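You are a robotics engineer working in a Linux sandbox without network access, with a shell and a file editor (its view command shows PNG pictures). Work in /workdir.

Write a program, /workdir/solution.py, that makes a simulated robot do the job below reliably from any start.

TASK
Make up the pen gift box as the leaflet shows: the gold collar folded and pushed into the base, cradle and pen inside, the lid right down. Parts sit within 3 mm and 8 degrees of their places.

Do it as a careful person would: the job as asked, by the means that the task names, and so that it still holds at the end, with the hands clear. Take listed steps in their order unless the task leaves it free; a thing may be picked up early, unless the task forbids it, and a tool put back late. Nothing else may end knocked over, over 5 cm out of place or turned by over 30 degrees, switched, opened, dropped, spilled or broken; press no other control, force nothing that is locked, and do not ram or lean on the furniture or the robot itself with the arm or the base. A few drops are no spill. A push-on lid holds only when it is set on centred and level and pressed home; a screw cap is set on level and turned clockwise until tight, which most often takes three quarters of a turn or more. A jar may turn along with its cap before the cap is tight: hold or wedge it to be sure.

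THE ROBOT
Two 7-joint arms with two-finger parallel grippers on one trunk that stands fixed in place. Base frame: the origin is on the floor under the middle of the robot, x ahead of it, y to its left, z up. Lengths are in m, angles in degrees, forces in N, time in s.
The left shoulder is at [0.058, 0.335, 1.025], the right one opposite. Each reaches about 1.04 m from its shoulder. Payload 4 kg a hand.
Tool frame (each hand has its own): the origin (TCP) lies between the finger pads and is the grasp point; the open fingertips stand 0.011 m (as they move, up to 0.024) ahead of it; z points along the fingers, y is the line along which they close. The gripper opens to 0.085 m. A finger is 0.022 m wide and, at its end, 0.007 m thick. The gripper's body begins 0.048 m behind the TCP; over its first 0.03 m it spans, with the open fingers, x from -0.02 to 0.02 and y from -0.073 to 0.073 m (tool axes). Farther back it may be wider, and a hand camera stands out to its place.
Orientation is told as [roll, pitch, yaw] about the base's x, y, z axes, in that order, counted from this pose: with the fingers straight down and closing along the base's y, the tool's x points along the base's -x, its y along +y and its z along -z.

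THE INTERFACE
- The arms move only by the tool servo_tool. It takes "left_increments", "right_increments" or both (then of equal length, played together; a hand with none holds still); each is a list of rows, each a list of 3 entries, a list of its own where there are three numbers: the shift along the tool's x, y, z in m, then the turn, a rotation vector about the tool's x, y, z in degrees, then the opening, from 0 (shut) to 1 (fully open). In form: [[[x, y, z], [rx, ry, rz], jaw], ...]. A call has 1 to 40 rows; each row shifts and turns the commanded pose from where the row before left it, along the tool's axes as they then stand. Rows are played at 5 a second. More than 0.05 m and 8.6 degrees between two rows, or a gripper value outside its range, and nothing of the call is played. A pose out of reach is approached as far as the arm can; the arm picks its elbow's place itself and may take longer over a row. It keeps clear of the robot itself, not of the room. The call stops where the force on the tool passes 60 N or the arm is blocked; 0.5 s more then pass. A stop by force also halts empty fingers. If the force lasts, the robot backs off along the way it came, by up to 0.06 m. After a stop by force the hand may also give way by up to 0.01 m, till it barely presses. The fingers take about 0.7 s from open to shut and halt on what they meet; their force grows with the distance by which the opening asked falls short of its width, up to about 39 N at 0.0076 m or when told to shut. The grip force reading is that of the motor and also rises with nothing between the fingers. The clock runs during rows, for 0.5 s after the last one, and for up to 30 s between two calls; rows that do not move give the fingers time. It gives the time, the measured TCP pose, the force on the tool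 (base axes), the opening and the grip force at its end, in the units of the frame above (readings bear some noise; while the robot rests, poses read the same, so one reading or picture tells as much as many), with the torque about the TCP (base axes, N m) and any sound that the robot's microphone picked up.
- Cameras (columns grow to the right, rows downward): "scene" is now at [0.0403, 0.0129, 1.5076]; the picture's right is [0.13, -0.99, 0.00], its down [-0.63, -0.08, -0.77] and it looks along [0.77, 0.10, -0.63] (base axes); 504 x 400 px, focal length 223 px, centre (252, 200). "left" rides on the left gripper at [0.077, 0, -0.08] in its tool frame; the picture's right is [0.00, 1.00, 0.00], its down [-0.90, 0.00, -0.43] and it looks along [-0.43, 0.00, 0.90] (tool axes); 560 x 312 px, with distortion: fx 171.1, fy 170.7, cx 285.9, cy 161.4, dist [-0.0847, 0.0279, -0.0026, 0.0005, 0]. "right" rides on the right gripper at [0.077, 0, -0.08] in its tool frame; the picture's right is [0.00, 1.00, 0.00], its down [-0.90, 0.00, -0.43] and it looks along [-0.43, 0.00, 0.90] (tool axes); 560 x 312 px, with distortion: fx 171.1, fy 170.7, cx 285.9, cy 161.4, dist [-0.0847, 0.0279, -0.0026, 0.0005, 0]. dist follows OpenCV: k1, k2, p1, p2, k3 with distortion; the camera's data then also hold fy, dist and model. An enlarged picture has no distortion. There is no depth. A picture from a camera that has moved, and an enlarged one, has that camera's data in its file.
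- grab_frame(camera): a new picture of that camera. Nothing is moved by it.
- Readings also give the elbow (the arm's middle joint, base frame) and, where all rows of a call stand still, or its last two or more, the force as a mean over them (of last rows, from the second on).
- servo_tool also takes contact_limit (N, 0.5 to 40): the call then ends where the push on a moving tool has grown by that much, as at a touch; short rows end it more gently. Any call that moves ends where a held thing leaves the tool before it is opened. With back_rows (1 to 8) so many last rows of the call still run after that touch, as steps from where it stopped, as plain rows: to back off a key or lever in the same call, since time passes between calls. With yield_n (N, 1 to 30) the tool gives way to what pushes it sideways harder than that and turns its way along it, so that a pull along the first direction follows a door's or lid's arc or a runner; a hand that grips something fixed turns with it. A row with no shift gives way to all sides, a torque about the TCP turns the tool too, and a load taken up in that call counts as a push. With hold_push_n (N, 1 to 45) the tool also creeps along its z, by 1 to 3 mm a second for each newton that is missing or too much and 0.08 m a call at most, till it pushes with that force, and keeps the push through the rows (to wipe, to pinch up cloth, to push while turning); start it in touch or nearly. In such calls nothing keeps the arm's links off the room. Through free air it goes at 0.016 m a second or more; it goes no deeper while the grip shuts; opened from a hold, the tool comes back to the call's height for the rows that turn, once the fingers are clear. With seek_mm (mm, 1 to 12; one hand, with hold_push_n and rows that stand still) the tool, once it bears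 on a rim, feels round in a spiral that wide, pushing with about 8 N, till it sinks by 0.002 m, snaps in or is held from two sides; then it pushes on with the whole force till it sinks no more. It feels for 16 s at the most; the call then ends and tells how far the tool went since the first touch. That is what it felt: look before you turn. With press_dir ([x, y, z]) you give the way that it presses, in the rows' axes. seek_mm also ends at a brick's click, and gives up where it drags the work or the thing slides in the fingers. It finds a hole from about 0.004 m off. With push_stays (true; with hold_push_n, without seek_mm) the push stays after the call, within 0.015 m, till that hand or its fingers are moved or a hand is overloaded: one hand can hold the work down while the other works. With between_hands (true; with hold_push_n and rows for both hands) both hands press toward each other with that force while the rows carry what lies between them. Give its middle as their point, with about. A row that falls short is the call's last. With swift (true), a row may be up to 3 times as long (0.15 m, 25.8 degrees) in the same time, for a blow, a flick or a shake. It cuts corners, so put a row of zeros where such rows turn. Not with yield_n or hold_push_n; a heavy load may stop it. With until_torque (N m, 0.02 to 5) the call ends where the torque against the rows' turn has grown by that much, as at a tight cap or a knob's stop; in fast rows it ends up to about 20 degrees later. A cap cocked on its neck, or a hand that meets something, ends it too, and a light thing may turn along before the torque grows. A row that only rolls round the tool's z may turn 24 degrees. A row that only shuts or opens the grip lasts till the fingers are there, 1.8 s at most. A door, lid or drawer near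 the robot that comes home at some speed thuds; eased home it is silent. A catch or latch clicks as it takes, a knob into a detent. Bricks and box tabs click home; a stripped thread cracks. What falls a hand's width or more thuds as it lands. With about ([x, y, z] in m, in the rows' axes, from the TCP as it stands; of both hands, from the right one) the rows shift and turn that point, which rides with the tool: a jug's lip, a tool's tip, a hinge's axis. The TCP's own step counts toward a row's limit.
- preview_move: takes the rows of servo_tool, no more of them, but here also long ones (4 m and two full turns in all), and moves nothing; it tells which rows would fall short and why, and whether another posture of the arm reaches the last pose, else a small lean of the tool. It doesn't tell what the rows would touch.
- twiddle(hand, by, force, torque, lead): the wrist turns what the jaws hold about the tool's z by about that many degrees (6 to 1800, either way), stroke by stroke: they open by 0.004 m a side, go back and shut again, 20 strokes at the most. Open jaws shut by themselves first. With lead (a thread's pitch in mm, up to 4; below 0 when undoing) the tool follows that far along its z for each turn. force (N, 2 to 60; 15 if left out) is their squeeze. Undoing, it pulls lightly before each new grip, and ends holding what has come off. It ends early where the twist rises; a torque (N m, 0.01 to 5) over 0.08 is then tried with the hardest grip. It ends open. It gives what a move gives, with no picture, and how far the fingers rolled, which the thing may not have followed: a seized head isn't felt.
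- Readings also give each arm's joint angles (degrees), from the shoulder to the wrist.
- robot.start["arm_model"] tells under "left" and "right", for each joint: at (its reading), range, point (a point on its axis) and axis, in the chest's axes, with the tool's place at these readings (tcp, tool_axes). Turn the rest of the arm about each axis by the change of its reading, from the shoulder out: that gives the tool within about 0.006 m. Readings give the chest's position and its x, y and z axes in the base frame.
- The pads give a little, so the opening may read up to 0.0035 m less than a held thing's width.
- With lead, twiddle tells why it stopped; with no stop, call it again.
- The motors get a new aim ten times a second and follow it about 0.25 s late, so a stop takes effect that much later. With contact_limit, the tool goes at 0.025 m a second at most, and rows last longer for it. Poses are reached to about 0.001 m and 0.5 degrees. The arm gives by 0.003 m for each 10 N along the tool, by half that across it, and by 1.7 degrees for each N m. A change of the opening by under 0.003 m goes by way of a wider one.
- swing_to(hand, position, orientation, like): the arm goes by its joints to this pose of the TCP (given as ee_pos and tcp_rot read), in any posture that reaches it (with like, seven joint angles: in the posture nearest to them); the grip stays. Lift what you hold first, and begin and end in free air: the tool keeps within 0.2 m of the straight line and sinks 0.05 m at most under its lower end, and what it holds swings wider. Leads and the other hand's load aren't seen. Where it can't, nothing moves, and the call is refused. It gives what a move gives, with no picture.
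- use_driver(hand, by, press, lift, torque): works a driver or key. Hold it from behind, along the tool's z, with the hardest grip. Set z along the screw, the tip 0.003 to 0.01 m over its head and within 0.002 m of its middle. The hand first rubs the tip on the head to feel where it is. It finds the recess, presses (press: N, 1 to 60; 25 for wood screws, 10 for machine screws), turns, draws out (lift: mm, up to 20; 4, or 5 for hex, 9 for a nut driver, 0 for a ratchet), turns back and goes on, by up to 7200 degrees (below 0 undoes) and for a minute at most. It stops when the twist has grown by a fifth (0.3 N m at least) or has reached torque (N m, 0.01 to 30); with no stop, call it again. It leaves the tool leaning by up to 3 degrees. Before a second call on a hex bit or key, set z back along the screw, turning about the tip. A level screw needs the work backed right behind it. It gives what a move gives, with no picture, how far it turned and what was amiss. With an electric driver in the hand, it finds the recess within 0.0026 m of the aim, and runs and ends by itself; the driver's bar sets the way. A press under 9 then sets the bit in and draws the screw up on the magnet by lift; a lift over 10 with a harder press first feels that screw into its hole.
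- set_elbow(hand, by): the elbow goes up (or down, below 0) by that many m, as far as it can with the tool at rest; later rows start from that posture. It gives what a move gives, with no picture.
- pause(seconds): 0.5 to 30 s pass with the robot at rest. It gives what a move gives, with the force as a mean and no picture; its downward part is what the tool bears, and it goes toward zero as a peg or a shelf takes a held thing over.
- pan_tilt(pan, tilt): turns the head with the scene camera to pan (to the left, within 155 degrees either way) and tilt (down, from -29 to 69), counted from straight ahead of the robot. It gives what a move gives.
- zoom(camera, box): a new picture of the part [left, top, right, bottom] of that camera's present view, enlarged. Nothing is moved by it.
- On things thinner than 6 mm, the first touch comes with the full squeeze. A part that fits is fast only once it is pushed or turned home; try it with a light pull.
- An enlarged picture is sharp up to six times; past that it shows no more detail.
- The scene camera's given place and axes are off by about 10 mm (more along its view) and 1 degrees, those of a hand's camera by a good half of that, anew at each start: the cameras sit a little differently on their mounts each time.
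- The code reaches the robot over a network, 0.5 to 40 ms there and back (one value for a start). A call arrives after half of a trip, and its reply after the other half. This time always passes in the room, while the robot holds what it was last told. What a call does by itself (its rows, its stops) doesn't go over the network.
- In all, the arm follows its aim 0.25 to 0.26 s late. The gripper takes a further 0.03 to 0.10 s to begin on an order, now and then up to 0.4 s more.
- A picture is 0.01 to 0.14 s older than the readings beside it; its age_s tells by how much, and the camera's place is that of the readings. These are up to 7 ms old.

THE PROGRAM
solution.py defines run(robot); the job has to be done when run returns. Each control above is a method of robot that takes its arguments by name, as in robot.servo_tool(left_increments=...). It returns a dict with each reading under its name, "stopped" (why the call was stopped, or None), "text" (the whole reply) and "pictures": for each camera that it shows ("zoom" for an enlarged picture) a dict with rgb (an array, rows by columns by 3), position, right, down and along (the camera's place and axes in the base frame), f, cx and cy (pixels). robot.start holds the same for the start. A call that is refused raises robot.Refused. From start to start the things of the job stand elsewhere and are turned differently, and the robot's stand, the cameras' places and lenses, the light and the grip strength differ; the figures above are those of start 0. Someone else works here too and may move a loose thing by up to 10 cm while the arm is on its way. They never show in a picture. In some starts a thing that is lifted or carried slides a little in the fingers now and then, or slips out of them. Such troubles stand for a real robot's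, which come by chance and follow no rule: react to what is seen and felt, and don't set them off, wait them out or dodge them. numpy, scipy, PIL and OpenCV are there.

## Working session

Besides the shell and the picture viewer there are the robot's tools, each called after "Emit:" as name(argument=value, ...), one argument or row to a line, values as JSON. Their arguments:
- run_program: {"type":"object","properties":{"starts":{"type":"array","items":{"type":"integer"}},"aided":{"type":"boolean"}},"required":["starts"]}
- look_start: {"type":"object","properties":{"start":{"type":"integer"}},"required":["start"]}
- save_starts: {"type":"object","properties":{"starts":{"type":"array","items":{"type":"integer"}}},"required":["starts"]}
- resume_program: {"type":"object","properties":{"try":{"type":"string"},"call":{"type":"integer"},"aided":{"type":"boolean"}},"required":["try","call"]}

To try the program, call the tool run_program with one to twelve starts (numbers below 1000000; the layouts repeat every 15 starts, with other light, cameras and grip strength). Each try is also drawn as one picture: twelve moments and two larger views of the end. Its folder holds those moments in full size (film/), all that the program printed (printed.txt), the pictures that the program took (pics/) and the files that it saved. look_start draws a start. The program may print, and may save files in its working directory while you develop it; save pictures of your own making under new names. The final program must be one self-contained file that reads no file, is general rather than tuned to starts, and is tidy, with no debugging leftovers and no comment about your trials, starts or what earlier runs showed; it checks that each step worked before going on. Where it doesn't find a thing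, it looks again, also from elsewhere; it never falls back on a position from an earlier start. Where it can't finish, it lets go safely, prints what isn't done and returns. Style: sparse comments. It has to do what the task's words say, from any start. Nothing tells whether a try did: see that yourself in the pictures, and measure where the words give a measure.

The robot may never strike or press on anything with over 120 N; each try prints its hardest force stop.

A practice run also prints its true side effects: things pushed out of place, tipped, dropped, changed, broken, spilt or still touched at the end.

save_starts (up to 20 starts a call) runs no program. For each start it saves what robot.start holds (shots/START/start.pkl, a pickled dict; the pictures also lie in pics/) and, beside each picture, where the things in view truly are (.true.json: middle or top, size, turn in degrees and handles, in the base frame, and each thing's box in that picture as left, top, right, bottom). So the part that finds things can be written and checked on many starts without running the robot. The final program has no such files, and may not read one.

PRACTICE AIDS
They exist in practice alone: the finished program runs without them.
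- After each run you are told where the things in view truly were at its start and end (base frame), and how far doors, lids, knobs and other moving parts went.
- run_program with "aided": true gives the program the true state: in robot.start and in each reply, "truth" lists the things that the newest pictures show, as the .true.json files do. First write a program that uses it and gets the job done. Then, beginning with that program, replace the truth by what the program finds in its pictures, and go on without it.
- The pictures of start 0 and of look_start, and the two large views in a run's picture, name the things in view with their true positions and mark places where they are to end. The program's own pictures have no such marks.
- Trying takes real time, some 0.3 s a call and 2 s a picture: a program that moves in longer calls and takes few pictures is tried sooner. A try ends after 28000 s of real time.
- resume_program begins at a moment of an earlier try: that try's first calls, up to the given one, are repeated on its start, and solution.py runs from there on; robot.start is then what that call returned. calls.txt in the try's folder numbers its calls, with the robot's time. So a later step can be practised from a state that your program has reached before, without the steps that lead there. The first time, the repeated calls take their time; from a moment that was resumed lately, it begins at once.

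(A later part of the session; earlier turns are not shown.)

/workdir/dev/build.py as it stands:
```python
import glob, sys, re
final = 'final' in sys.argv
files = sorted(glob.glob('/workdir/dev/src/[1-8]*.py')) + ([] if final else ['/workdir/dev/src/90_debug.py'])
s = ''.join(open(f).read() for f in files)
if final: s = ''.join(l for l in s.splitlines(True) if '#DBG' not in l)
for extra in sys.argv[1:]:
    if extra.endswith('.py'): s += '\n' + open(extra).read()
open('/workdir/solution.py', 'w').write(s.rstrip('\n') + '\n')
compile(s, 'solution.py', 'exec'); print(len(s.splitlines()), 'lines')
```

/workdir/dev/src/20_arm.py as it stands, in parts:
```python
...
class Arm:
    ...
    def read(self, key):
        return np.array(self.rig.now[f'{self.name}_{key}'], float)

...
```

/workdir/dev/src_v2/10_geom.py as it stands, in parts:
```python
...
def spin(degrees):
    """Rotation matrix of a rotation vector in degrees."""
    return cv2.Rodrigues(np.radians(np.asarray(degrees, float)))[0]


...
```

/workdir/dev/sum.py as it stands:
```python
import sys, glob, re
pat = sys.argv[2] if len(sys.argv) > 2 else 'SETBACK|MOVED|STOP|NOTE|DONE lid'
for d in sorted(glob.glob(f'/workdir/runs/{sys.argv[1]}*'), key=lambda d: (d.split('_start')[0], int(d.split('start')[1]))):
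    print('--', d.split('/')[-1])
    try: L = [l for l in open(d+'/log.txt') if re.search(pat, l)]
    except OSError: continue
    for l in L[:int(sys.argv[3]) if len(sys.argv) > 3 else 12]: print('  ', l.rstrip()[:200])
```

```bash
cd /workdir; python3 dev/sum.py 036 "SETBACK|MOVED|NOTE|poised|SLIDE|on rim" 14 | cut -c1-170
```

```text
-- 036_start30
   [169 254s] on rim 0.0002 1.057 base[0.746, -0.045, 0.752] y90.0 t0 collar[0.746, -0.045, 0.763] y-90.0 t1
   [259 366s] poised cradle [-1. -1. 46.] yaw -1 tilt 1
   [306 420s] poised pen [ 1.  1. 31.] yaw 0 tilt 2
   [343 466s] SLIDE pen box lid [-1.9 -0.2 16.5] -> [-4.4  0.3 22.5] tilt 2 z 0.804 w 0.0581 lid_step>insert_lid>hover>travel
   [355 474s] poised lid [-0.  1. 48.] yaw 0 tilt 0
   [378 494s] poised lid [-2.  2. 48.] yaw 0 tilt 1
   [379 497s] MOVED gold card collar [0.71, 0.0, 0.744] -91.0 -> [0.713, 0.001, 0.752] -91.0 tilt 1 hand 0.06 _run_code>lid_step>insert_lid>lower
   [379 497s] MOVED velvet pen cradle [0.71, -0.001, 0.755] 89.0 -> [0.714, 0.0, 0.763] 89.0 tilt 1 hand 0.05 _run_code>lid_step>insert_lid>lower
   [379 497s] MOVED lacquer pen [0.71, 0.001, 0.767] 89.0 -> [0.713, 0.002, 0.775] 89.0 tilt 6 hand 0.04 _run_code>lid_step>insert_lid>lower
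-- 036_start31
   [163 241s] on rim 0.0006 0.2784 base[0.574, -0.074, 0.752] y90.0 t0 collar[0.574, -0.074, 0.762] y-90.0 t0
   [210 298s] SLIDE velvet pen cradle [-1.4  0.2 22.4] -> [-2.4  0.3 27.7] tilt 3 z 0.805 w 0.0182 pack>insert_cradle>hover>travel
   [222 312s] poised cradle [-0.  1. 46.] yaw 1 tilt 1
   [269 367s] poised pen [ 1.  0. 33.] yaw 0 tilt 1
   [317 424s] poised lid [-0.  1. 48.] yaw 1 tilt 1
-- 036_start32
   [162 244s] on rim 0.0027 0.5819 base[0.638, -0.302, 0.752] y90.0 t0 collar[0.638, -0.304, 0.763] y-90.0 t1
   [162 244s] SETBACK the collar does not sit squarely on the base at work:1719 > collar_step:1577 > press_collar:1557
   [214 302s] on rim 0.0007 0.5969 base[0.638, -0.302, 0.752] y90.0 t0 collar[0.638, -0.3, 0.763] y-90.0 t1
   [307 415s] poised cradle [-1.  1. 47.] yaw 0 tilt 0
   [353 468s] poised pen [-1. -0. 31.] yaw 0 tilt 2
   [403 525s] poised lid [ 0. -0. 47.] yaw 0 tilt 1
-- 036_start33
   [166 250s] on rim 0.0009 0.1618 base[0.593, 0.059, 0.752] y74.0 t0 collar[0.593, 0.06, 0.762] y-106.0 t0
   [220 313s] poised cradle [ 0.5 -1.9 47. ] yaw 1 tilt 0
   [258 364s] SLIDE lacquer pen [ 0.3  0.1 17. ] -> [ 0.2 -0.2 19.8] tilt 9 z 0.805 w 0.0112 pack>insert_pen>hover>travel
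   [270 373s] poised pen [-0.3  1.  33. ] yaw 0 tilt 9
   [304 418s] SLIDE pen box lid [ 0.  -0.7 15.6] -> [-1.   0.3 19.5] tilt 1 z 0.807 w 0.0581 lid_step>insert_lid>hover>travel
   [313 424s] poised lid [ 0.3 -1.  48. ] yaw 0 tilt 0
   [322 433s] MOVED gold card collar [0.592, 0.057, 0.744] -105.0 -> [0.592, 0.056, 0.781] -105.0 tilt 1 hand 0.09 _run_code>lid_step>insert_lid>move
   [322 433s] MOVED velvet pen cradle [0.592, 0.056, 0.755] 75.0 -> [0.592, 0.056, 0.793] 75.0 tilt 1 hand 0.08 _run_code>lid_step>insert_lid>move
   [322 433s] MOVED lacquer pen [0.592, 0.056, 0.767] -105.0 -> [0.592, 0.056, 0.804] -105.0 tilt 11 hand 0.07 _run_code>lid_step>insert_lid>move
   [326 438s] MOVED gold card collar [0.592, 0.059, 0.776] -105.0 -> [0.592, -0.201, 0.792] -105.0 tilt 3 hand 0.27 lid_step>insert_lid>hover>travel
   [326 438s] MOVED velvet pen cradle [0.592, 0.058, 0.787] 75.0 -> [0.592, -0.202, 0.803] 75.0 tilt 3 hand 0.27 lid_step>insert_lid>hover>travel
   [326 438s] MOVED lacquer pen [0.592, 0.057, 0.799] -105.0 -> [0.592, -0.202, 0.815] -105.0 tilt 12 hand 0.27 lid_step>insert_lid>hover>travel
   [330 442s] SETBACK the box is not where it was at work:1719 > lid_step:1661 > insert_lid:1647 > hover:1284 > measure_box:1199 > measure:1192 > sight:900
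   [333 455s] MOVED gold card collar [0.592, -0.2, 0.792] -105.0 -> [0.788, -0.299, 0.778] 129.0 tilt 3 hand 0.22 _run_code>recover>put_back>travel
-- 036_start34
   [154 230s] on rim 0.001 0.108 base[0.566, -0.029, 0.752] y-90.0 t0 collar[0.566, -0.029, 0.762] y-90.0 t0
   [211 292s] poised cradle [-1.  0. 47.] yaw 0 tilt 1
   [259 347s] poised pen [-0. -0. 31.] yaw 0 tilt 84
   [308 402s] poised lid [ 1. -0. 49.] yaw 0 tilt 0
-- 036_start35
   [164 244s] on rim 0.001 0.2189 base[0.736, -0.12, 0.752] y-90.0 t0 collar[0.736, -0.12, 0.762] y-90.0 t0
   [262 356s] poised cradle [-0.4  2.2 46. ] yaw 0 tilt 1
   [310 412s] poised pen [ 1.  -0.3 32. ] yaw 0 tilt 170
   [343 454s] SETBACK the fingers missed the lid at work:1719 > lid_step:1661 > fetch:1267 > take:1044 > grasp:1013
   [374 490s] poised lid [ 0.3  1.  47. ] yaw 0 tilt 0
-- 036_start36
   [46 80s] MOVED pen box base [0.826, 0.268, 0.752] -91.0 -> [0.81, 0.201, 0.752] -91.0 tilt 0 hand 0.06 prepare>shift>approach>travel
   [176 255s] on rim 0.0004 0.2455 base[0.583, -0.24, 0.752] y-89.0 t0 collar[0.583, -0.24, 0.762] y-89.0 t0
   [234 320s] poised cradle [-0. -1. 48.] yaw 0 tilt 0
   [280 375s] poised pen [ 2. -0. 32.] yaw 0 tilt 9
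   [329 431s] poised lid [-0. -3. 48.] yaw 0 tilt 0
-- 036_start37
   [159 238s] on rim 0.0014 0.4662 base[0.584, 0.165, 0.752] y-90.0 t0 collar[0.583, 0.164, 0.763] y-90.0 t0
   [217 300s] poised cradle [-1.  1. 46.] yaw 0 tilt 0
   [272 360s] poised pen [ 0.  0. 33.] yaw 1 tilt 124
   [275 365s] MOVED lacquer pen [0.58, 0.164, 0.775] 91.0 -> [0.58, 0.164, 0.767] 90.0 tilt 124 hand 0.02 <lambda>>pack>insert_pen>move
   [304 401s] SETBACK the fingers missed the lid at work:1719 > lid_step:1661 > fetch:1267 > take:1044 > grasp:1013
   [337 439s] poised lid [ 1. -0. 47.] yaw 0 tilt 0
```

```bash
cd /workdir; grep -B6 -A5 "lid push" runs/036_start33/log.txt | cut -c1-200 | head -30; echo; grep -B5 -A3 "lid push" runs/036_start30/log.txt | cut -c1-200; grep -E "^(31[2-9]|32[0-2]) " runs/036_start33/joints.txt | cut -c1-170; echo; grep -h "lid push" runs/0{26,27,29,30,31,34,36}_*/log.txt | cut -c1-120
```

```text
[304 418s] SLIDE pen box lid [ 0.  -0.7 15.6] -> [-1.   0.3 19.5] tilt 1 z 0.807 w 0.0581 lid_step>insert_lid>hover>travel
[306 419s] stands 0.893 [-0.09 -0.17  0.  ] -0.0071
[307 419s] #54 lid held right [591.1  56.5 796.7] tilt [-0.2 -0.4]  m [0.98 0.99] err [ 0.1 -0.5 -1.3] yaw 0.9 t0
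[310 422s] stands 0.9571 [-0.42 -0.3  -0.  ] 0.093
[311 422s] #55 lid held right [590.8  56.8 788.6] tilt [-0.3 -0.4]  m [0.99 0.99] err [ 0.8 -0.3 -1.4] yaw 0.9 t0
[313 424s] poised lid [ 0.3 -1.  48. ] yaw 0 tilt 0
[319 431s] lid push [ 0.76 -0.24  9.65] [-2.2 -1.2 12.9] [-0.19  0.24 -0.03]
[321 432s] #56 lid held right [591.3  56.1 768.1] tilt [3.1 0.3]  m [1.] err [ 0.4 -0.4  0.1] yaw 0.6 t3
[322 433s] MOVED gold card collar [0.592, 0.057, 0.744] -105.0 -> [0.592, 0.056, 0.781] -105.0 tilt 1 hand 0.09 _run_code>lid_step>insert_lid>move
[322 433s] MOVED velvet pen cradle [0.592, 0.056, 0.755] 75.0 -> [0.592, 0.056, 0.793] 75.0 tilt 1 hand 0.08 _run_code>lid_step>insert_lid>move
[322 433s] MOVED lacquer pen [0.592, 0.056, 0.767] -105.0 -> [0.592, 0.056, 0.804] -105.0 tilt 11 hand 0.07 _run_code>lid_step>insert_lid>move
[325 435s] stands 0.3488 [-1.08 -2.71  0.  ] 0.1057

[345 467s] stands 0.7664 [-0.28  0.36  0.  ] -0.0039
[346 467s] #56 lid held right [711.3  -3.  794.1] tilt [1.9 0. ]  m [0.98 0.99] err [ 0.3 -0.3  0.1] yaw -0.3 t2
[349 469s] stands 0.8204 [-0.45  0.45  0.  ] -0.1505
[350 469s] #57 lid held right [710.6  -2.8 787.9] tilt [0.2 0.1]  m [0.99 0.98] err [ 0.7  0.2 -1.1] yaw -0.1 t0
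[355 474s] poised lid [-0.  1. 48.] yaw 0 tilt 0
[362 481s] lid push [2.31 0.94 8.38] [ 0.5 -1.2 13.3] [-0.13 -0.36  0.  ]
[364 482s] #58 lid held right [711.6   0.8 773.9] tilt [ 0.3 -1.2]  m [0.99] err [ 0.4 -0.3 -1.1] yaw 0.4 t2
[368 486s] stands 0.8517 [1.21 0.93 0.  ] -0.1645
[369 486s] #59 lid held right [709.   -0.2 798.4] tilt [ 0.  -0.2]  m [0.99 0.98] err [-0.  -0.2 -0.6] yaw 0.4 t1
--
[373 488s] #60 lid held right [708.6  -0.6 787.3] tilt [0.  0.2]  m [0.99 0.98] err [ 0.6  0.4 -0.7] yaw 0.4 t1
[378 494s] poised lid [-2.  2. 48.] yaw 0 tilt 1
[379 497s] MOVED gold card collar [0.71, 0.0, 0.744] -91.0 -> [0.713, 0.001, 0.752] -91.0 tilt 1 hand 0.06 _run_code>lid_step>insert_lid>lower
[379 497s] MOVED velvet pen cradle [0.71, -0.001, 0.755] 89.0 -> [0.714, 0.0, 0.763] 89.0 tilt 1 hand 0.05 _run_code>lid_step>insert_lid>lower
[379 497s] MOVED lacquer pen [0.71, 0.001, 0.767] 89.0 -> [0.713, 0.002, 0.775] 89.0 tilt 6 hand 0.04 _run_code>lid_step>insert_lid>lower
[389 505s] lid push [ 1.25  1.2  -1.35] [-0.7  0.3 13.6] [-0.05  0.4   0.04]
[395 517s] lid press -0.0003 [-1.  -0.6  8.8] [-0.12  0.17  0.  ]
[399 521s] #61 closed  right [709.6   0.4 740. ] tilt [-0. -0.] [ 0.1 -0.  -0.4] m [1.] err [-0.4 -0.6  0. ] yaw 0.6
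[402 524s] #62 closed  right [710.8   0.5 740. ] tilt [-0. -0.] [-0.1  1.  -0.1] m [0.99 0.99] err [ 0.8 -0.5  0. ] yaw 0.5
312 lid_step>insert_lid>hover>move           L [-35  20 -15  92   5  69  19] [ 452.  499. 1001.] R [ 19  55 -26  70  15  48  34] [588.  53. 812.]
313 insert_lid>hover>settle>move             L [-35  20 -15  92   5  69  19] [ 452.  499. 1001.] R [ 19  55 -25  70  15  47  34] [590.  55. 811.]
314 _run_code>lid_step>insert_lid>lower      L [-35  20 -15  92   5  69  19] [ 452.  499. 1001.] R [ 19  56 -25  70  15  46  34] [591.  56. 804.]
315 lid_step>insert_lid>lower>move           L [-35  20 -15  92   5  69  19] [ 452.  499. 1001.] R [ 19  56 -25  71  15  46  34] [590.  54. 804.]
316 lid_step>insert_lid>lower>move           L [-35  20 -15  92   5  69  19] [ 452.  499. 1001.] R [ 19  56 -25  70  15  46  34] [590.  54. 804.]
317 lid_step>insert_lid>lower>move           L [-35  20 -15  92   5  69  19] [ 452.  499. 1001.] R [ 19  56 -25  71  15  46  34] [590.  54. 804.]
318 lid_step>insert_lid>lower>move           L [-35  20 -15  92   5  69  19] [ 452.  499. 1001.] R [ 19  56 -25  71  15  46  34] [590.  54. 804.]
319 lid_step>insert_lid>lower>move           L [-35  20 -15  92   5  69  19] [ 452.  499. 1001.] R [ 19  56 -25  70  15  46  34] [591.  55. 804.]
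320 insert_lid>check_load>picture>rest       L [-35  20 -15  92   5  69  19] [ 452.  499. 1001.] R [ 18  56 -25  72  15  44  34] [590.  54. 797.]
322 _run_code>lid_step>insert_lid>move       L [-35  20 -15  92   5  69  19] [ 452.  499. 1001.] R [ 19  53 -26  69  14  50  34] [590.  54. 835.]

[346 463s] lid push [ 0.21 -1.21 -1.06] [-1.6  0.   8.6] [-0.25  0.13  0.03]
[320 420s] lid push [ 0.5  -0.09 -1.25] [-0.2 -2.9  8.2] [-0.06 -0.13  0.  ]
[334 455s] lid push [-0.3   0.11 -0.45] [-1.5  0.8  8.4] [-0.23  0.1  -0.04]
[341 466s] lid push [ 0.08 -0.63 -1.25] [-2.4  2.7 10.4] [-0.02  0.09 -0.03]
[325 443s] lid push [ 0.18  0.58 -0.92] [0.9 0.9 7.4] [ 0.02  0.08 -0.01]
[306 414s] lid push [-0.71  1.69 11.23] [-2.1 -2.  17.1] [0.   0.58 0.04]
[337 454s] lid push [ 0.68  0.15 -0.21] [-2.4 -1.2  7.3] [-0.05  0.1   0.  ]
[294 393s] lid push [ 0.47  0.44 -1.57] [-2.3 -1.2  7.9] [0.1  0.03 0.04]
[312 411s] lid push [ 0.19 -0.27 -1.24] [-2.5 -1.7  8. ] [0.12 0.05 0.  ]
[295 401s] lid push [0.17 0.14 0.23] [-0.2 -0.7  5.6] [-0.11  0.03  0.02]
[302 405s] lid push [-0.18 -0.07 -1.51] [0.7 0.7 6.1] [-0.04  0.03 -0.02]
[307 425s] lid push [ 0.04 -0.04 -0.18] [-0.5 -1.3  3.7] [ 0.28 -0.06  0.04]
[333 448s] lid push [ 0.99  0.98 -0.94] [-2.8 -2.2 14.1] [-0.17  0.32  0.03]
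[317 420s] lid push [ 0.15 -0.19 -0.6 ] [-0.2  1.6 13.9] [ 0.14  0.41 -0.05]
[360 478s] lid push [ 0.79  0.5  -1.38] [-3.9 -2.8 14. ] [-0.16  0.19  0.01]
[331 439s] lid push [ 0.65  0.51 -0.83] [-2.5 -2.3 14.7] [-0.06  0.25  0.04]
[308 404s] lid push [ 0.84  0.55 -0.61] [-2.7 -2.  14.5] [-0.17  0.21 -0.01]
[473 609s] lid push [ 1.07 -0.51 -0.97] [-0.6 -0.2 15.1] [0.12 0.18 0.01]
[330 433s] lid push [ 0.65 -0.94 -1.25] [-3.6  1.3 13.9] [0.11 0.11 0.01]
[485 656s] lid push [ 0.91 -0.14 -1.02] [-4.2  2.  15.1] [0.03 0.25 0.01]
[356 474s] lid push [ 0.04  0.53 -1.93] [-2.5  0.2 16. ] [ 0.21  0.16 -0.05]
[371 493s] lid push [-0.27 -0.32 -1.11] [-1.4 -1.9 12.8] [-0.18  0.19  0.02]
[398 517s] lid push [-0.18  0.11 -1.05] [-2.2  2.8 14.6] [ 0.    0.1  -0.02]
[491 686s] lid push [ 0.29 -0.25 -0.65] [-1.7  1.2 14.4] [0.   0.21 0.02]
[422 567s] lid push [ 0.99  0.8  -0.47] [-4.  -2.  15.3] [-0.13  0.44  0.04]
[397 536s] lid push [ 1.06  1.51 -1.  ] [-2.2 -2.4 14.9] [0.44 0.21 0.06]
[362 481s] lid push [2.31 0.94 8.38] [ 0.5 -1.2 13.3] [-0.13 -0.36  0.  ]
[389 505s] lid push [ 1.25  1.2  -1.35] [-0.7  0.3 13.6] [-0.05  0.4   0.04]
[323 431s] lid push [ 0.66 -0.62 -0.97] [-2.3  2.9 13.8] [ 0.15  0.12 -0.01]
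[409 532s] lid push [ 0.1   1.09 -0.61] [-1.3 -1.4 14. ] [0.12 0.22 0.05]
[319 431s] lid push [ 0.76 -0.24  9.65] [-2.2 -1.2 12.9] [-0.19  0.24 -0.03]
[314 409s] lid push [ 0.77  0.38 -1.34] [-3.8 -2.7 16.3] [-0.05  0.25 -0.03]
[380 497s] lid push [ 0.54  0.32 -0.88] [-4.1 -2.  13.1] [0.03 0.3  0.02]
[336 440s] lid push [ 1.8  -0.65 -0.7 ] [-3.5  2.1 13.2] [ 0.14  0.25 -0.04]
[344 447s] lid push [ 0.33  0.29 -0.64] [-3.1 -2.4 15.1] [-0.04  0.05  0.01]
```

```bash
cd /workdir; grep -E "^(35[4-9]|36[0-3]) " runs/036_start30/joints.txt | cut -c1-45,95-170; grep -l "11.23" runs/027_*/log.txt; cat > dev/x6.py <<'E'
def run(robot):
    S = dict(robot.start)
    def T(n): 
        o = next((o for o in S.get('truth') or [] if o['name'] == n), None)
        return o and (o['centre'], o['tilt'])
    def axes(): return Rotation.from_euler('xyz', S['right_tcp_rot'], degrees=True).as_matrix() @ np.diag([-1.0, 1.0, -1.0])
    def show(tag): print(tag, S['clock'], np.array(S['right_ee_pos'])*1e3, S['right_ft_force'], S['right_torque'], T('pen box lid'), T('gold card collar'), T('pen box base'), S['stopped'])
    g = 0.0515/0.085
    S['stopped'] = None; show('start')
    r = robot.servo_tool(right_increments=[[[0,0,0],[0,0,0],g]]*3, hold_push_n=14, seek_mm=3, press_dir=(axes().T @ -Z).tolist())
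    S.update(r); show('seek'); print([l for l in r['text'].splitlines() if 'seek' in l or 'felt' in l or 'sank' in l or 'touch' in l][:5], [k for k in r if k not in robot.start])
E
python3 dev/build.py dev/x6.py
```

```text
354 insert_lid>hover>settle>move             .] R [  9  67 -27  44   5  63  69] [710.  -5. 814.]
355 insert_lid>hover>settle>move             .] R [ 10  68 -27  43   5  64  69] [707.  -5. 815.]
356 _run_code>lid_step>insert_lid>lower      .] R [ 10  68 -27  44   5  63  69] [708.  -4. 808.]
357 lid_step>insert_lid>lower>move           .] R [ 10  68 -27  44   5  63  69] [707.  -4. 808.]
358 lid_step>insert_lid>lower>move           .] R [ 10  68 -27  44   5  63  69] [708.  -4. 808.]
359 lid_step>insert_lid>lower>move           .] R [ 10  68 -27  44   5  62  69] [708.  -4. 807.]
360 lid_step>insert_lid>lower>move           .] R [ 10  68 -27  44   5  62  69] [709.  -4. 807.]
361 lid_step>insert_lid>lower>move           .] R [ 10  68 -27  44   5  62  69] [711.  -4. 807.]
362 lid_step>insert_lid>lower>move           .] R [ 10  68 -27  44   5  61  69] [711.  -4. 806.]
363 insert_lid>check_load>picture>rest       .] R [ 10  68 -27  45   5  61  69] [710.  -4. 806.]
runs/027_start10/log.txt
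1828 lines
```

Emit:
resume_program(
  try="036_start33",
  call=314,
  aided=true,
)

```text
start 33: the program ran to its end; ended at 431 s after 1 calls; force stops 0; side effects: pb lid is still touched; picture: runs/037_start33/film.png
truly, at the start (base frame, m): pen box base middle [0.832, 0.013, 0.752], turned 120.0 degrees; gold card collar middle [0.684, -0.04, 0.753], turned -106.0 degrees; velvet pen cradle middle [0.768, 0.297, 0.751], turned 122.0 degrees; lacquer pen middle [0.568, -0.2, 0.751], turned -85.0 degrees; pen box lid middle [0.787, -0.297, 0.75], turned 130.0 degrees; pen rest middle [0.568, -0.2, 0.745], turned -85.0 degrees; gold card collar right wall middle [0.656, -0.135, 0.753], turned to -0.0 degrees (shut 90.0, open 0.0); gold card collar front wall middle [0.644, -0.028, 0.753], turned to -0.0 degrees (shut 90.0, open 0.0); gold card collar left wall middle [0.711, 0.055, 0.753], turned to -0.0 degrees (shut 90.0, open 0.0)
truly, at the end (base frame, m): pen box base middle [0.592, 0.058, 0.752], turned 75.0 degrees; gold card collar middle [0.592, 0.058, 0.744], turned -105.0 degrees; velvet pen cradle middle [0.592, 0.058, 0.755], turned 75.0 degrees; lacquer pen middle [0.592, 0.058, 0.767], turned -105.0 degrees; pen box lid middle [0.592, 0.06, 0.78], turned -105.0 degrees; gold card collar front wall middle [0.567, 0.065, 0.76], turned to 88.4 degrees (shut 90.0, open 0.0); gold card collar back wall middle [0.616, 0.052, 0.76], turned to 89.8 degrees (shut 90.0, open 0.0); gold card collar right wall middle [0.571, -0.022, 0.76], turned to 86.7 degrees (shut 90.0, open 0.0); gold card collar left wall middle [0.613, 0.138, 0.76], turned to 89.9 degrees (shut 90.0, open 0.0); wooden block middle [0.684, -0.04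, 0.746], turned -106.0 degrees; pen rest middle [0.569, -0.2, 0.745], turned -82.0 degrees
truly, parts that move: gold card collar right wall turns from 90 (shut) to 0 (open) degrees: -0 at the start, -3.8 to 96.2 on the way, 86.7 at the end; gold card collar front wall turns from 90 (shut) to 0 (open) degrees: -0 at the start, -0 to 89 on the way, 88.4 at the end; gold card collar left wall turns from 90 (shut) to 0 (open) degrees: -0 at the start, -4.9 to 89.9 on the way, 89.9 at the end; gold card collar back wall turns from 90 (shut) to 0 (open) degrees: -0 at the start, -0.8 to 89.8 on the way, 89.8 at the end
start 426.9 [590.8  56.3 804.3] [-0.5, -0.4, 0.8] [0.01, 0.02, 0.01] ([0.592, 0.06, 0.786], 1) ([0.592, 0.058, 0.744], 0) ([0.592, 0.058, 0.752], 0) None
seek 430.9 [591.1  57.2 798.6] [-0.6, -0.2, 1.5] [-0.03, -0.01, -0.02] ([0.592, 0.06, 0.78], 4) ([0.592, 0.058, 0.744], 0) ([0.592, 0.058, 0.752], 0) stopped in row 3 (right hand): it sank and bears again, or is held from two sides; the commanded pose is now the measured one
['the right tool went since the first touch: [0.0004, 0.0009, -0.0057]', 'stopped in row 3 (right hand): it sank and bears again, or is held from two sides; the commanded pose is now the measured one'] ['left_mean force', 'right_mean force', 'the right tool went since the first touch', 'stopped in row 3 (right hand)']
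```

Emit:
resume_program(
  try="036_start30",
  call=357,
  aided=true,
)

```text
start 30: the program ran to its end; ended at 483 s after 1 calls; force stops 0; side effects: pb lid is still touched; picture: runs/038_start30/film.png
truly, at the start (base frame, m): pen box base middle [0.802, 0.118, 0.752], turned 177.0 degrees; gold card collar middle [0.627, 0.102, 0.753], turned -102.0 degrees; velvet pen cradle middle [0.744, 0.383, 0.751], turned 143.0 degrees; lacquer pen middle [0.565, -0.086, 0.746], turned 129.0 degrees; pen box lid middle [0.849, -0.25, 0.75], turned 36.0 degrees; pen rest middle [0.65, -0.2, 0.745], turned -90.0 degrees; gold card collar front wall middle [0.586, 0.111, 0.753], turned to -0.0 degrees (shut 90.0, open 0.0); gold card collar left wall middle [0.648, 0.198, 0.753], turned to -0.0 degrees (shut 90.0, open 0.0); gold card collar right wall middle [0.605, 0.006, 0.753], turned to -0.0 degrees (shut 90.0, open 0.0); gold card collar back wall middle [0.668, 0.093, 0.753], turned to -0.0 degrees (shut 90.0, open 0.0)
truly, at the end (base frame, m): pen box base middle [0.707, 0.001, 0.752], turned 89.0 degrees; gold card collar middle [0.707, 0.001, 0.744], turned -91.0 degrees; velvet pen cradle middle [0.707, 0.001, 0.755], turned 89.0 degrees; lacquer pen middle [0.707, 0.003, 0.767], turned 89.0 degrees; pen box lid middle [0.707, 0.002, 0.774], turned 89.0 degrees; gold card collar back wall middle [0.732, 0.001, 0.76], turned to 89.0 degrees (shut 90.0, open 0.0); gold card collar front wall middle [0.681, 0.002, 0.76], turned to 89.3 degrees (shut 90.0, open 0.0); gold card collar right wall middle [0.705, -0.081, 0.76], turned to 89.3 degrees (shut 90.0, open 0.0); gold card collar left wall middle [0.709, 0.084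, 0.76], turned to 89.0 degrees (shut 90.0, open 0.0); wooden block middle [0.627, 0.102, 0.746], turned -102.0 degrees; pen rest middle [0.65, -0.2, 0.745], turned -90.0 degrees; leaflet middle [1.059, 0.079, 0.873], turned -89.0 degrees
truly, parts that move: gold card collar front wall turns from 90 (shut) to 0 (open) degrees: -0 at the start, -0 to 90 on the way, 89.3 at the end; gold card collar left wall turns from 90 (shut) to 0 (open) degrees: -0 at the start, -4.2 to 89 on the way, 89 at the end; gold card collar right wall turns from 90 (shut) to 0 (open) degrees: -0 at the start, -3.9 to 101.3 on the way, 89.3 at the end; gold card collar back wall turns from 90 (shut) to 0 (open) degrees: -0 at the start, -0.6 to 89 on the way, 89 at the end
start 477.7 [707.3  -4.  808. ] [-0.1, 1.9, 3.2] [-0.06, -0.13, 0.01] ([0.708, 0.0, 0.786], 1) ([0.709, 0.0, 0.744], 0) ([0.709, 0.0, 0.752], 0) None
seek 482.5 [706.9  -3.1 795.9] [-0.6, 0.0, 1.0] [-0.02, -0.02, 0.01] ([0.707, 0.002, 0.774], 0) ([0.707, 0.001, 0.744], 0) ([0.707, 0.001, 0.752], 0) stopped in row 3 (right hand): it sank and bears again, or is held from two sides; the commanded pose is now the measured one
['the right tool went since the first touch: [-0.0004, 0.0011, -0.0122]', 'stopped in row 3 (right hand): it sank and bears again, or is held from two sides; the commanded pose is now the measured one'] ['left_mean force', 'right_mean force', 'the right tool went since the first touch', 'stopped in row 3 (right hand)']
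```

```bash
cd /workdir; cat > dev/x6.py <<'E'
def run(robot):
    S = dict(robot.start); TT = {}
    def note(r):
        S.update(r)
        for o in r.get('truth') or []: TT[o['name']] = o
    note(robot.start)
    def axes(): return Rotation.from_euler('xyz', S['right_tcp_rot'], degrees=True).as_matrix() @ np.diag([-1.0, 1.0, -1.0])
    g = 0.0515/0.085
    B = spin(75*Z); home = np.array(S['right_ee_pos']); R0 = axes(); cmd = [home.copy()]
    def go(p, n=1, still=2):
        d = (R0.T @ (p - cmd[0]) / n).tolist(); cmd[0] = p
        note(robot.servo_tool(right_increments=[[d, [0,0,0], g]]*n + [[[0,0,0],[0,0,0],g]]*still))
    def state():
        lid, base, col = (np.array(TT[n]['centre']) for n in ('pen box lid', 'pen box base', 'gold card collar'))
        return 'tcp %s lid-base %s base %s colz %.0f F %s T %s' % (((np.array(S['right_ee_pos'])-home) @ B*1e3).round(1), ((lid-base) @ B*1e3).round(1), (base[:2]*1e3).round(), col[2]*1e3, (np.array(S['right_ft_force']) @ B).round(1), (np.array(S['right_torque']) @ B).round(2))
    for off in [(0,0), (-1.5,0), (-3,0), (-4.5,0), (1.5,0), (3,0), (-1,1.5), (-1,3), (-1,-1.5), (-1,-3)]:
        o = B @ np.r_[off, 0]*1e-3
        go(home + o, 2); print('== off', off, state())
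        fs = []
        for dz in (5, 7, 8.5, 10, 11.5):
            go(home + o - Z*dz*1e-3); fs.append((round((home[2]-S['right_ee_pos'][2])*1e3, 1), S['right_ft_force'][2]))
            if S['right_ft_force'][2] > 4: break
        print('   ', fs); print('   ', state())
        go(home + o, 3)
E
python3 dev/build.py dev/x6.py
```

```text
1841 lines
```

Emit:
resume_program(
  try="036_start33",
  call=313,
  aided=true,
)

```text
start 33: the program ran to its end; ended at 498 s after 59 calls; force stops 0; side effects: pb lid is still touched; picture: runs/039_start33/film.png
truly, at the start (base frame, m): pen box base middle [0.832, 0.013, 0.752], turned 120.0 degrees; gold card collar middle [0.684, -0.04, 0.753], turned -106.0 degrees; velvet pen cradle middle [0.768, 0.297, 0.751], turned 122.0 degrees; lacquer pen middle [0.568, -0.2, 0.751], turned -85.0 degrees; pen box lid middle [0.787, -0.297, 0.75], turned 130.0 degrees; pen rest middle [0.568, -0.2, 0.745], turned -85.0 degrees; gold card collar right wall middle [0.656, -0.135, 0.753], turned to -0.0 degrees (shut 90.0, open 0.0); gold card collar front wall middle [0.644, -0.028, 0.753], turned to -0.0 degrees (shut 90.0, open 0.0); gold card collar left wall middle [0.711, 0.055, 0.753], turned to -0.0 degrees (shut 90.0, open 0.0)
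truly, at the end (base frame, m): pen box base middle [0.589, 0.057, 0.752], turned 75.0 degrees; gold card collar middle [0.59, 0.057, 0.744], turned -105.0 degrees; velvet pen cradle middle [0.59, 0.057, 0.755], turned 75.0 degrees; lacquer pen middle [0.59, 0.056, 0.767], turned -105.0 degrees; pen box lid middle [0.594, 0.057, 0.79], turned -105.0 degrees; gold card collar back wall middle [0.614, 0.05, 0.76], turned to 89.2 degrees (shut 90.0, open 0.0); gold card collar front wall middle [0.565, 0.064, 0.76], turned to 86.6 degrees (shut 90.0, open 0.0); gold card collar right wall middle [0.568, -0.023, 0.76], turned to 87.5 degrees (shut 90.0, open 0.0); gold card collar left wall middle [0.611, 0.136, 0.76], turned to 89.2 degrees (shut 90.0, open 0.0); wooden block middle [0.684, -0.04, 0.746], turned -106.0 degrees; pen rest middle [0.569, -0.2, 0.745], turned -82.0 degrees; leaflet middle [1.05, 0.082, 0.873], turned -88.0 degrees
truly, parts that move: gold card collar right wall turns from 90 (shut) to 0 (open) degrees: -0 at the start, -3.8 to 96.2 on the way, 87.5 at the end; gold card collar front wall turns from 90 (shut) to 0 (open) degrees: -0 at the start, -0 to 89.5 on the way, 86.6 at the end; gold card collar left wall turns from 90 (shut) to 0 (open) degrees: -0 at the start, -4.9 to 90.8 on the way, 89.2 at the end; gold card collar back wall turns from 90 (shut) to 0 (open) degrees: -0 at the start, -0.8 to 89.2 on the way, 89.2 at the end
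8.] colz 744 F [-0.5  0.5  4.6] T [ 0.07 -0.33  0.02]
== off (-4.5, 0) tcp [-4.1 -0.2 -0.9] lid-base [-3.2  0.2 39. ] base [591.  58.] colz 744 F [-0.1  0.2 -1.1] T [ 0.05 -0.02  0.02]
    [(np.float64(5.3), 0.1), (np.float64(6.4), 2.5), (np.float64(6.6), 2.8), (np.float64(6.9), 5.3)]
    tcp [-3.9 -0.6 -6.9] lid-base [-3.2  0.2 34. ] base [591.  58.] colz 744 F [-1.3  0.4  5.3] T [ 0.07 -0.31  0.02]
== off (1.5, 0) tcp [ 1.4 -0.1 -1.7] lid-base [ 1.9  0.5 39. ] base [591.  58.] colz 744 F [-0.1  0.1 -0.5] T [ 0.01  0.03 -0.02]
    [(np.float64(6.0), -0.1), (np.float64(6.6), 2.6), (np.float64(6.7), 4.1)]
    tcp [ 1.8 -0.6 -6.7] lid-base [ 2.2 -0.4 34. ] base [591.  58.] colz 744 F [ 0.3 -0.1  4.1] T [ 0.05  0.05 -0.01]
== off (3, 0) tcp [ 2.7 -0.3 -0.8] lid-base [ 3.2 -0.2 40. ] base [591.  58.] colz 744 F [ 0.   0.  -0.2] T [0.02 0.01 0.  ]
    [(np.float64(5.5), -1.1), (np.float64(6.7), 1.0), (np.float64(7.2), 3.1), (np.float64(7.5), 4.7)]
    tcp [ 3.5 -0.5 -7.5] lid-base [ 4.1  0.1 33. ] base [591.  58.] colz 744 F [-0.3  1.2  4.7] T [ 0.11 -0.04  0.  ]
== off (-1, 1.5) tcp [-1.9  1.3 -0.7] lid-base [-0.5  1.9 40. ] base [591.  57.] colz 744 F [0.4 0.2 0.1] T [-0.04 -0.    0.  ]
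    [(np.float64(5.3), -0.5), (np.float64(7.0), 1.8), (np.float64(7.3), 2.7), (np.float64(7.4), 4.4)]
    tcp [-1.2  0.4 -7.4] lid-base [ 0.  0. 33.] base [590.  58.] colz 744 F [ 1.5 -0.9  4.4] T [ 0.    0.   -0.01]
== off (-1, 3) tcp [-1.1  2.5 -1. ] lid-base [ 0.7  1.2 39. ] base [589.  57.] colz 744 F [ 0.8 -0.3  0.1] T [-0.02  0.    0.02]
    [(np.float64(5.3), 0.6), (np.float64(6.2), 2.8), (np.float64(6.4), 4.1)]
    tcp [-0.9  2.7 -6.4] lid-base [ 0.7  1.2 34. ] base [589.  58.] colz 744 F [-0.7  0.5  4.1] T [-0.13 -0.05 -0.03]
== off (-1, -1.5) tcp [-1.9 -1.9 -1.3] lid-base [-0.2 -3.2 39. ] base [589.  58.] colz 744 F [-0.1 -0.7 -0.5] T [ 0.01 -0.01  0.01]
    [(np.float64(6.4), -0.3), (np.float64(8.5), -0.3), (np.float64(9.4), 0.4), (np.float64(10.0), 2.1), (np.float64(10.1), 4.1)]
    tcp [ -1.7  -1.8 -10.1] lid-base [-0.2 -3.2 30. ] base [589.  58.] colz 744 F [-1.  -0.1  4.1] T [ 0.11 -0.03  0.04]
== off (-1, -3) tcp [-1.8 -2.8 -1.1] lid-base [ 0.3 -5.1 39. ] base [588.  57.] colz 744 F [-0.4 -0.  -0.4] T [-0.02 -0.01 -0.02]
    [(np.float64(6.8), 1.1), (np.float64(7.8), 1.6), (np.float64(9.8), 3.7), (np.float64(9.9), 3.7), (np.float64(10.4), 3.7)]
    tcp [ -1.7  -1.8 -10.4] lid-base [ 0.8 -2.9 30. ] base [589.  57.] colz 744 F [0.2 1.2 3.7] T [ 0.15 -0.04 -0.03]
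```

```bash
cd /workdir; sed 's/np.float64//g' runs/039_start33/printed.txt | head -10 | cut -c1-160
```

```text
== off (0, 0) tcp [-0.1 -0.   0. ] lid-base [ 0.7  1.2 40. ] base [592.  58.] colz 744 F [-0.   0.9 -0.5] T [-0.01  0.01  0.02]
    [((4.4), -0.8), ((6.6), 0.7), ((7.0), 1.4), ((7.6), 4.4)]
    tcp [-0.  -0.6 -7.6] lid-base [ 1.   0.3 33. ] base [591.  58.] colz 744 F [-1.5  0.1  4.4] T [ 0.02 -0.18 -0.03]
== off (-1.5, 0) tcp [-1.2 -0.3  0.4] lid-base [-1.  -0.3 41. ] base [591.  58.] colz 744 F [ 0.4  0.2 -0.5] T [-0.01 -0.02  0.  ]
    [((5.3), -0.2), ((6.9), 0.1), ((7.4), 1.8), ((7.5), 4.9)]
    tcp [-1.6 -0.7 -7.5] lid-base [-1.  -0.3 33. ] base [591.  58.] colz 744 F [-0.1  0.3  4.9] T [ 0.05 -0.11  0.01]
== off (-3, 0) tcp [-3.1 -0.3 -0.7] lid-base [-1.2  0.7 40. ] base [591.  57.] colz 744 F [-0.3  0.3 -0.9] T [ 0.01 -0.01  0.03]
    [((5.4), -0.5), ((6.2), 2.2), ((6.6), 4.6)]
    tcp [-2.4 -0.6 -6.6] lid-base [-1.9 -0.5 34. ] base [591.  58.] colz 744 F [-0.5  0.5  4.6] T [ 0.07 -0.33  0.02]
== off (-4.5, 0) tcp [-4.1 -0.2 -0.9] lid-base [-3.2  0.2 39. ] base [591.  58.] colz 744 F [-0.1  0.2 -1.1] T [ 0.05 -0.02  0.02]
```

```bash
cd /workdir; cat > dev/x6.py <<'E'
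def run(robot):
    S = dict(robot.start); TT = {}
    def note(r):
        S.update(r)
        for o in r.get('truth') or []: TT[o['name']] = o
    note(robot.start)
    def axes(): return Rotation.from_euler('xyz', S['right_tcp_rot'], degrees=True).as_matrix() @ np.diag([-1.0, 1.0, -1.0])
    g = 0.0515/0.085
    B = spin(75*Z); home = np.array(S['right_ee_pos']); R0 = axes(); cmd = [home.copy()]
    def go(p, n=1, still=2):
        d = (R0.T @ (p - cmd[0]) / n).tolist(); cmd[0] = p
        note(robot.servo_tool(right_increments=[[d, [0,0,0], g]]*n + [[[0,0,0],[0,0,0],g]]*still))
    def state():
        lid, base, col = (np.array(TT[n]['centre']) for n in ('pen box lid', 'pen box base', 'gold card collar'))
        return 't %.1f tcp %s lid-base %s tilt %s base %s F %s T %s %s' % (S['clock'], ((np.array(S['right_ee_pos'])-home) @ B*1e3).round(1), ((lid-base) @ B*1e3).round(1), TT['pen box lid']['tilt'], (base[:2]*1e3).round(), (np.array(S['right_ft_force']) @ B).round(1), (np.array(S['right_torque']) @ B).round(2), S.get('stopped'))
    o = B @ np.r_[OFF, 0]*1e-3
    go(home + o, 2); go(home + o - Z*0.006, 2); print(state())
    for i in range(2):
        note(robot.servo_tool(right_increments=[[[0,0,0],[0,0,0],g]]*10, hold_push_n=20, press_dir=(axes().T @ -Z).tolist())); print(state())
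E
echo "OFF=(1.5,0)" > dev/o.py; python3 dev/build.py dev/x6.py dev/o.py
```

```text
1838 lines
```

Emit:
resume_program(
  try="036_start33",
  call=313,
  aided=true,
)

```text
start 33: the program crashed; ended at 427 s after 2 calls; force stops 0; side effects: pb lid is still touched; picture: runs/040_start33/film.png
truly, at the start (base frame, m): pen box base middle [0.832, 0.013, 0.752], turned 120.0 degrees; gold card collar middle [0.684, -0.04, 0.753], turned -106.0 degrees; velvet pen cradle middle [0.768, 0.297, 0.751], turned 122.0 degrees; lacquer pen middle [0.568, -0.2, 0.751], turned -85.0 degrees; pen box lid middle [0.787, -0.297, 0.75], turned 130.0 degrees; pen rest middle [0.568, -0.2, 0.745], turned -85.0 degrees; gold card collar right wall middle [0.656, -0.135, 0.753], turned to -0.0 degrees (shut 90.0, open 0.0); gold card collar front wall middle [0.644, -0.028, 0.753], turned to -0.0 degrees (shut 90.0, open 0.0); gold card collar left wall middle [0.711, 0.055, 0.753], turned to -0.0 degrees (shut 90.0, open 0.0)
truly, at the end (base frame, m): pen box base middle [0.592, 0.058, 0.752], turned 75.0 degrees; velvet pen cradle middle [0.592, 0.058, 0.755], turned 75.0 degrees; pen box lid middle [0.592, 0.06, 0.786], turned -105.0 degrees; gold card collar front wall middle [0.567, 0.065, 0.76], turned to 88.2 degrees (shut 90.0, open 0.0); gold card collar back wall middle [0.617, 0.052, 0.76], turned to 87.7 degrees (shut 90.0, open 0.0); gold card collar left wall middle [0.613, 0.138, 0.76], turned to 89.6 degrees (shut 90.0, open 0.0); wooden block middle [0.684, -0.04, 0.746], turned -106.0 degrees; pen rest middle [0.569, -0.2, 0.745], turned -82.0 degrees
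truly, parts that move: gold card collar right wall turns from 90 (shut) to 0 (open) degrees: -0 at the start, -0 to -0 on the way, -0 at the end; gold card collar front wall turns from 90 (shut) to 0 (open) degrees: -0 at the start, -0 to 88.2 on the way, 88.2 at the end; gold card collar left wall turns from 90 (shut) to 0 (open) degrees: -0 at the start, -0 to 89.6 on the way, 89.6 at the end; gold card collar back wall turns from 90 (shut) to 0 (open) degrees: 87.7 at the start, 87.7 to 87.7 on the way, 87.7 at the end
Traceback (most recent call last):
  File "solution.py", line 1834, in run
    go(home + o, 2); go(home + o - Z*0.006, 2); print(state())
                                                      ~~~~~^^
  File "solution.py", line 1831, in state
    lid, base, col = (np.array(TT[n]['centre']) for n in ('pen box lid', 'pen box base', 'gold card collar'))
    ^^^^^^^^^^^^^^
  File "solution.py", line 1831, in <genexpr>
    lid, base, col = (np.array(TT[n]['centre']) for n in ('pen box lid', 'pen box base', 'gold card collar'))
                               ~~^^^
KeyError: 'gold card collar'
```

```bash
cd /workdir; echo "OFF=(0,1.8)" > dev/o.py; python3 dev/build.py dev/x6.py dev/o.py
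```

```text
1838 lines
```

Emit:
resume_program(
  try="036_start33",
  call=313,
  aided=true,
)

```text
start 33: the program crashed; ended at 427 s after 2 calls; force stops 0; side effects: pb lid is still touched; picture: runs/041_start33/film.png
truly, at the start (base frame, m): pen box base middle [0.832, 0.013, 0.752], turned 120.0 degrees; gold card collar middle [0.684, -0.04, 0.753], turned -106.0 degrees; velvet pen cradle middle [0.768, 0.297, 0.751], turned 122.0 degrees; lacquer pen middle [0.568, -0.2, 0.751], turned -85.0 degrees; pen box lid middle [0.787, -0.297, 0.75], turned 130.0 degrees; pen rest middle [0.568, -0.2, 0.745], turned -85.0 degrees; gold card collar right wall middle [0.656, -0.135, 0.753], turned to -0.0 degrees (shut 90.0, open 0.0); gold card collar front wall middle [0.644, -0.028, 0.753], turned to -0.0 degrees (shut 90.0, open 0.0); gold card collar left wall middle [0.711, 0.055, 0.753], turned to -0.0 degrees (shut 90.0, open 0.0)
truly, at the end (base frame, m): pen box base middle [0.592, 0.058, 0.752], turned 75.0 degrees; velvet pen cradle middle [0.592, 0.058, 0.755], turned 75.0 degrees; pen box lid middle [0.589, 0.059, 0.787], turned -105.0 degrees; gold card collar front wall middle [0.567, 0.065, 0.76], turned to 88.2 degrees (shut 90.0, open 0.0); gold card collar back wall middle [0.617, 0.052, 0.76], turned to 87.8 degrees (shut 90.0, open 0.0); gold card collar left wall middle [0.613, 0.138, 0.76], turned to 89.6 degrees (shut 90.0, open 0.0); wooden block middle [0.684, -0.04, 0.746], turned -106.0 degrees; pen rest middle [0.569, -0.2, 0.745], turned -82.0 degrees
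truly, parts that move: gold card collar right wall turns from 90 (shut) to 0 (open) degrees: -0 at the start, -0 to -0 on the way, -0 at the end; gold card collar front wall turns from 90 (shut) to 0 (open) degrees: -0 at the start, -0 to 88.2 on the way, 88.2 at the end; gold card collar left wall turns from 90 (shut) to 0 (open) degrees: -0 at the start, -0 to 89.6 on the way, 89.6 at the end; gold card collar back wall turns from 90 (shut) to 0 (open) degrees: 87.7 at the start, 87.7 to 87.8 on the way, 87.8 at the end
Traceback (most recent call last):
  File "solution.py", line 1834, in run
    go(home + o, 2); go(home + o - Z*0.006, 2); print(state())
                                                      ~~~~~^^
  File "solution.py", line 1831, in state
    lid, base, col = (np.array(TT[n]['centre']) for n in ('pen box lid', 'pen box base', 'gold card collar'))
    ^^^^^^^^^^^^^^
  File "solution.py", line 1831, in <genexpr>
    lid, base, col = (np.array(TT[n]['centre']) for n in ('pen box lid', 'pen box base', 'gold card collar'))
                               ~~^^^
KeyError: 'gold card collar'
```

```bash
cd /workdir; echo "OFF=(-3,0)" > dev/o.py; python3 dev/build.py dev/x6.py dev/o.py
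```

```text
1838 lines
```

Emit:
resume_program(
  try="036_start33",
  call=313,
  aided=true,
)

```text
start 33: the program crashed; ended at 427 s after 2 calls; force stops 0; side effects: pb lid is still touched; picture: runs/042_start33/film.png
truly, at the start (base frame, m): pen box base middle [0.832, 0.013, 0.752], turned 120.0 degrees; gold card collar middle [0.684, -0.04, 0.753], turned -106.0 degrees; velvet pen cradle middle [0.768, 0.297, 0.751], turned 122.0 degrees; lacquer pen middle [0.568, -0.2, 0.751], turned -85.0 degrees; pen box lid middle [0.787, -0.297, 0.75], turned 130.0 degrees; pen rest middle [0.568, -0.2, 0.745], turned -85.0 degrees; gold card collar right wall middle [0.656, -0.135, 0.753], turned to -0.0 degrees (shut 90.0, open 0.0); gold card collar front wall middle [0.644, -0.028, 0.753], turned to -0.0 degrees (shut 90.0, open 0.0); gold card collar left wall middle [0.711, 0.055, 0.753], turned to -0.0 degrees (shut 90.0, open 0.0)
truly, at the end (base frame, m): pen box base middle [0.592, 0.058, 0.752], turned 75.0 degrees; velvet pen cradle middle [0.592, 0.058, 0.755], turned 75.0 degrees; pen box lid middle [0.59, 0.055, 0.787], turned -105.0 degrees; gold card collar front wall middle [0.567, 0.065, 0.76], turned to 88.2 degrees (shut 90.0, open 0.0); gold card collar back wall middle [0.617, 0.052, 0.76], turned to 87.7 degrees (shut 90.0, open 0.0); gold card collar left wall middle [0.613, 0.138, 0.76], turned to 89.5 degrees (shut 90.0, open 0.0); wooden block middle [0.684, -0.04, 0.746], turned -106.0 degrees; pen rest middle [0.569, -0.2, 0.745], turned -82.0 degrees
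truly, parts that move: gold card collar right wall turns from 90 (shut) to 0 (open) degrees: -0 at the start, -0 to -0 on the way, -0 at the end; gold card collar front wall turns from 90 (shut) to 0 (open) degrees: -0 at the start, -0 to 88.2 on the way, 88.2 at the end; gold card collar left wall turns from 90 (shut) to 0 (open) degrees: -0 at the start, -0 to 89.6 on the way, 89.5 at the end; gold card collar back wall turns from 90 (shut) to 0 (open) degrees: 87.7 at the start, 87.7 to 87.7 on the way, 87.7 at the end
Traceback (most recent call last):
  File "solution.py", line 1834, in run
    go(home + o, 2); go(home + o - Z*0.006, 2); print(state())
                                                      ~~~~~^^
  File "solution.py", line 1831, in state
    lid, base, col = (np.array(TT[n]['centre']) for n in ('pen box lid', 'pen box base', 'gold card collar'))
    ^^^^^^^^^^^^^^
  File "solution.py", line 1831, in <genexpr>
    lid, base, col = (np.array(TT[n]['centre']) for n in ('pen box lid', 'pen box base', 'gold card collar'))
                               ~~^^^
KeyError: 'gold card collar'
```

```bash
cd /workdir; sed -i "s/lid, base, col = (np.array(TT\[n\]\['centre'\]) for n in ('pen box lid', 'pen box base', 'gold card collar'))/lid, base = (np.array(TT[n]['centre']) for n in ('pen box lid', 'pen box base'))/" dev/x6.py; echo "OFF=(1.5,0)" > dev/o.py; python3 dev/build.py dev/x6.py dev/o.py
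```

```text
1838 lines
```

Emit:
resume_program(
  try="036_start33",
  call=313,
  aided=true,
)

```text
start 33: the program ran to its end; ended at 432 s after 4 calls; force stops 0; side effects: pb lid is still touched; picture: runs/043_start33/film.png
truly, at the start (base frame, m): pen box base middle [0.832, 0.013, 0.752], turned 120.0 degrees; gold card collar middle [0.684, -0.04, 0.753], turned -106.0 degrees; velvet pen cradle middle [0.768, 0.297, 0.751], turned 122.0 degrees; lacquer pen middle [0.568, -0.2, 0.751], turned -85.0 degrees; pen box lid middle [0.787, -0.297, 0.75], turned 130.0 degrees; pen rest middle [0.568, -0.2, 0.745], turned -85.0 degrees; gold card collar right wall middle [0.656, -0.135, 0.753], turned to -0.0 degrees (shut 90.0, open 0.0); gold card collar front wall middle [0.644, -0.028, 0.753], turned to -0.0 degrees (shut 90.0, open 0.0); gold card collar left wall middle [0.711, 0.055, 0.753], turned to -0.0 degrees (shut 90.0, open 0.0)
truly, at the end (base frame, m): pen box base middle [0.593, 0.059, 0.752], turned 75.0 degrees; velvet pen cradle middle [0.594, 0.059, 0.755], turned 75.0 degrees; pen box lid middle [0.595, 0.063, 0.78], turned -105.0 degrees; gold card collar back wall middle [0.618, 0.053, 0.76], turned to 88.7 degrees (shut 90.0, open 0.0); gold card collar front wall middle [0.569, 0.066, 0.76], turned to 89.5 degrees (shut 90.0, open 0.0); gold card collar left wall middle [0.615, 0.139, 0.76], turned to 90.1 degrees (shut 90.0, open 0.0); wooden block middle [0.684, -0.04, 0.746], turned -106.0 degrees; pen rest middle [0.569, -0.2, 0.745], turned -82.0 degrees; leaflet middle [1.05, 0.082, 0.873], turned -88.0 degrees
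truly, parts that move: gold card collar right wall turns from 90 (shut) to 0 (open) degrees: -0 at the start, -0 to -0 on the way, -0 at the end; gold card collar front wall turns from 90 (shut) to 0 (open) degrees: -0 at the start, -0 to 89.5 on the way, 89.5 at the end; gold card collar left wall turns from 90 (shut) to 0 (open) degrees: -0 at the start, -0 to 90.1 on the way, 90.1 at the end; gold card collar back wall turns from 90 (shut) to 0 (open) degrees: 87.7 at the start, 87.7 to 88.8 on the way, 88.7 at the end
t 427.1 tcp [ 1.4 -0.7 -6.1] lid-base [ 1.9  0.5 34. ] tilt 0 base [592.  58.] F [-0.3 -0.7  0.2] T [-0.04  0.02  0.  ] None
t 429.7 tcp [  4.1  -2.  -13.2] lid-base [ 3.2 -0.2 28. ] tilt 4 base [593.  59.] F [-3.4  1.9 19.9] T [0.29 0.09 0.07] None
t 432.2 tcp [  5.2  -2.7 -13.1] lid-base [ 4.4 -0.9 28. ] tilt 4 base [593.  59.] F [-1.9  0.1 18.9] T [0.31 0.07 0.04] None
```

```bash
cd /workdir; python3 - <<'E'
s=open('dev/x6.py').read()
a=s.index("    for i in range(2):")
s=s[:a]+'''    def servo(target, force, n):
        for i in range(n):
            pos = np.array(S['right_ee_pos']); f = S['right_ft_force'][2]
            step = (target - pos)*[0.7, 0.7, 0] + Z*np.clip((f - force)/2500, -0.002, 0.002)
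            go(cmd[0] + step, 1, 0); print('  ', state())
            if pos[2] < home[2] - 0.018: break
    t = np.array(S['right_ee_pos'])
    servo(t, 20, 9)
    if S['right_ee_pos'][2] > home[2] - 0.017:
        print('shift'); servo(t, 6, 3); servo(t + B @ FIX * 1e-3, 6, 3); servo(t + B @ FIX * 1e-3, 20, 7)
'''
open('dev/x6.py','w').write(s)
E
echo "OFF=(2.0,0); FIX=np.array([-3.5,0,0])" > dev/o.py; python3 dev/build.py dev/x6.py dev/o.py
```

```text
1846 lines
```

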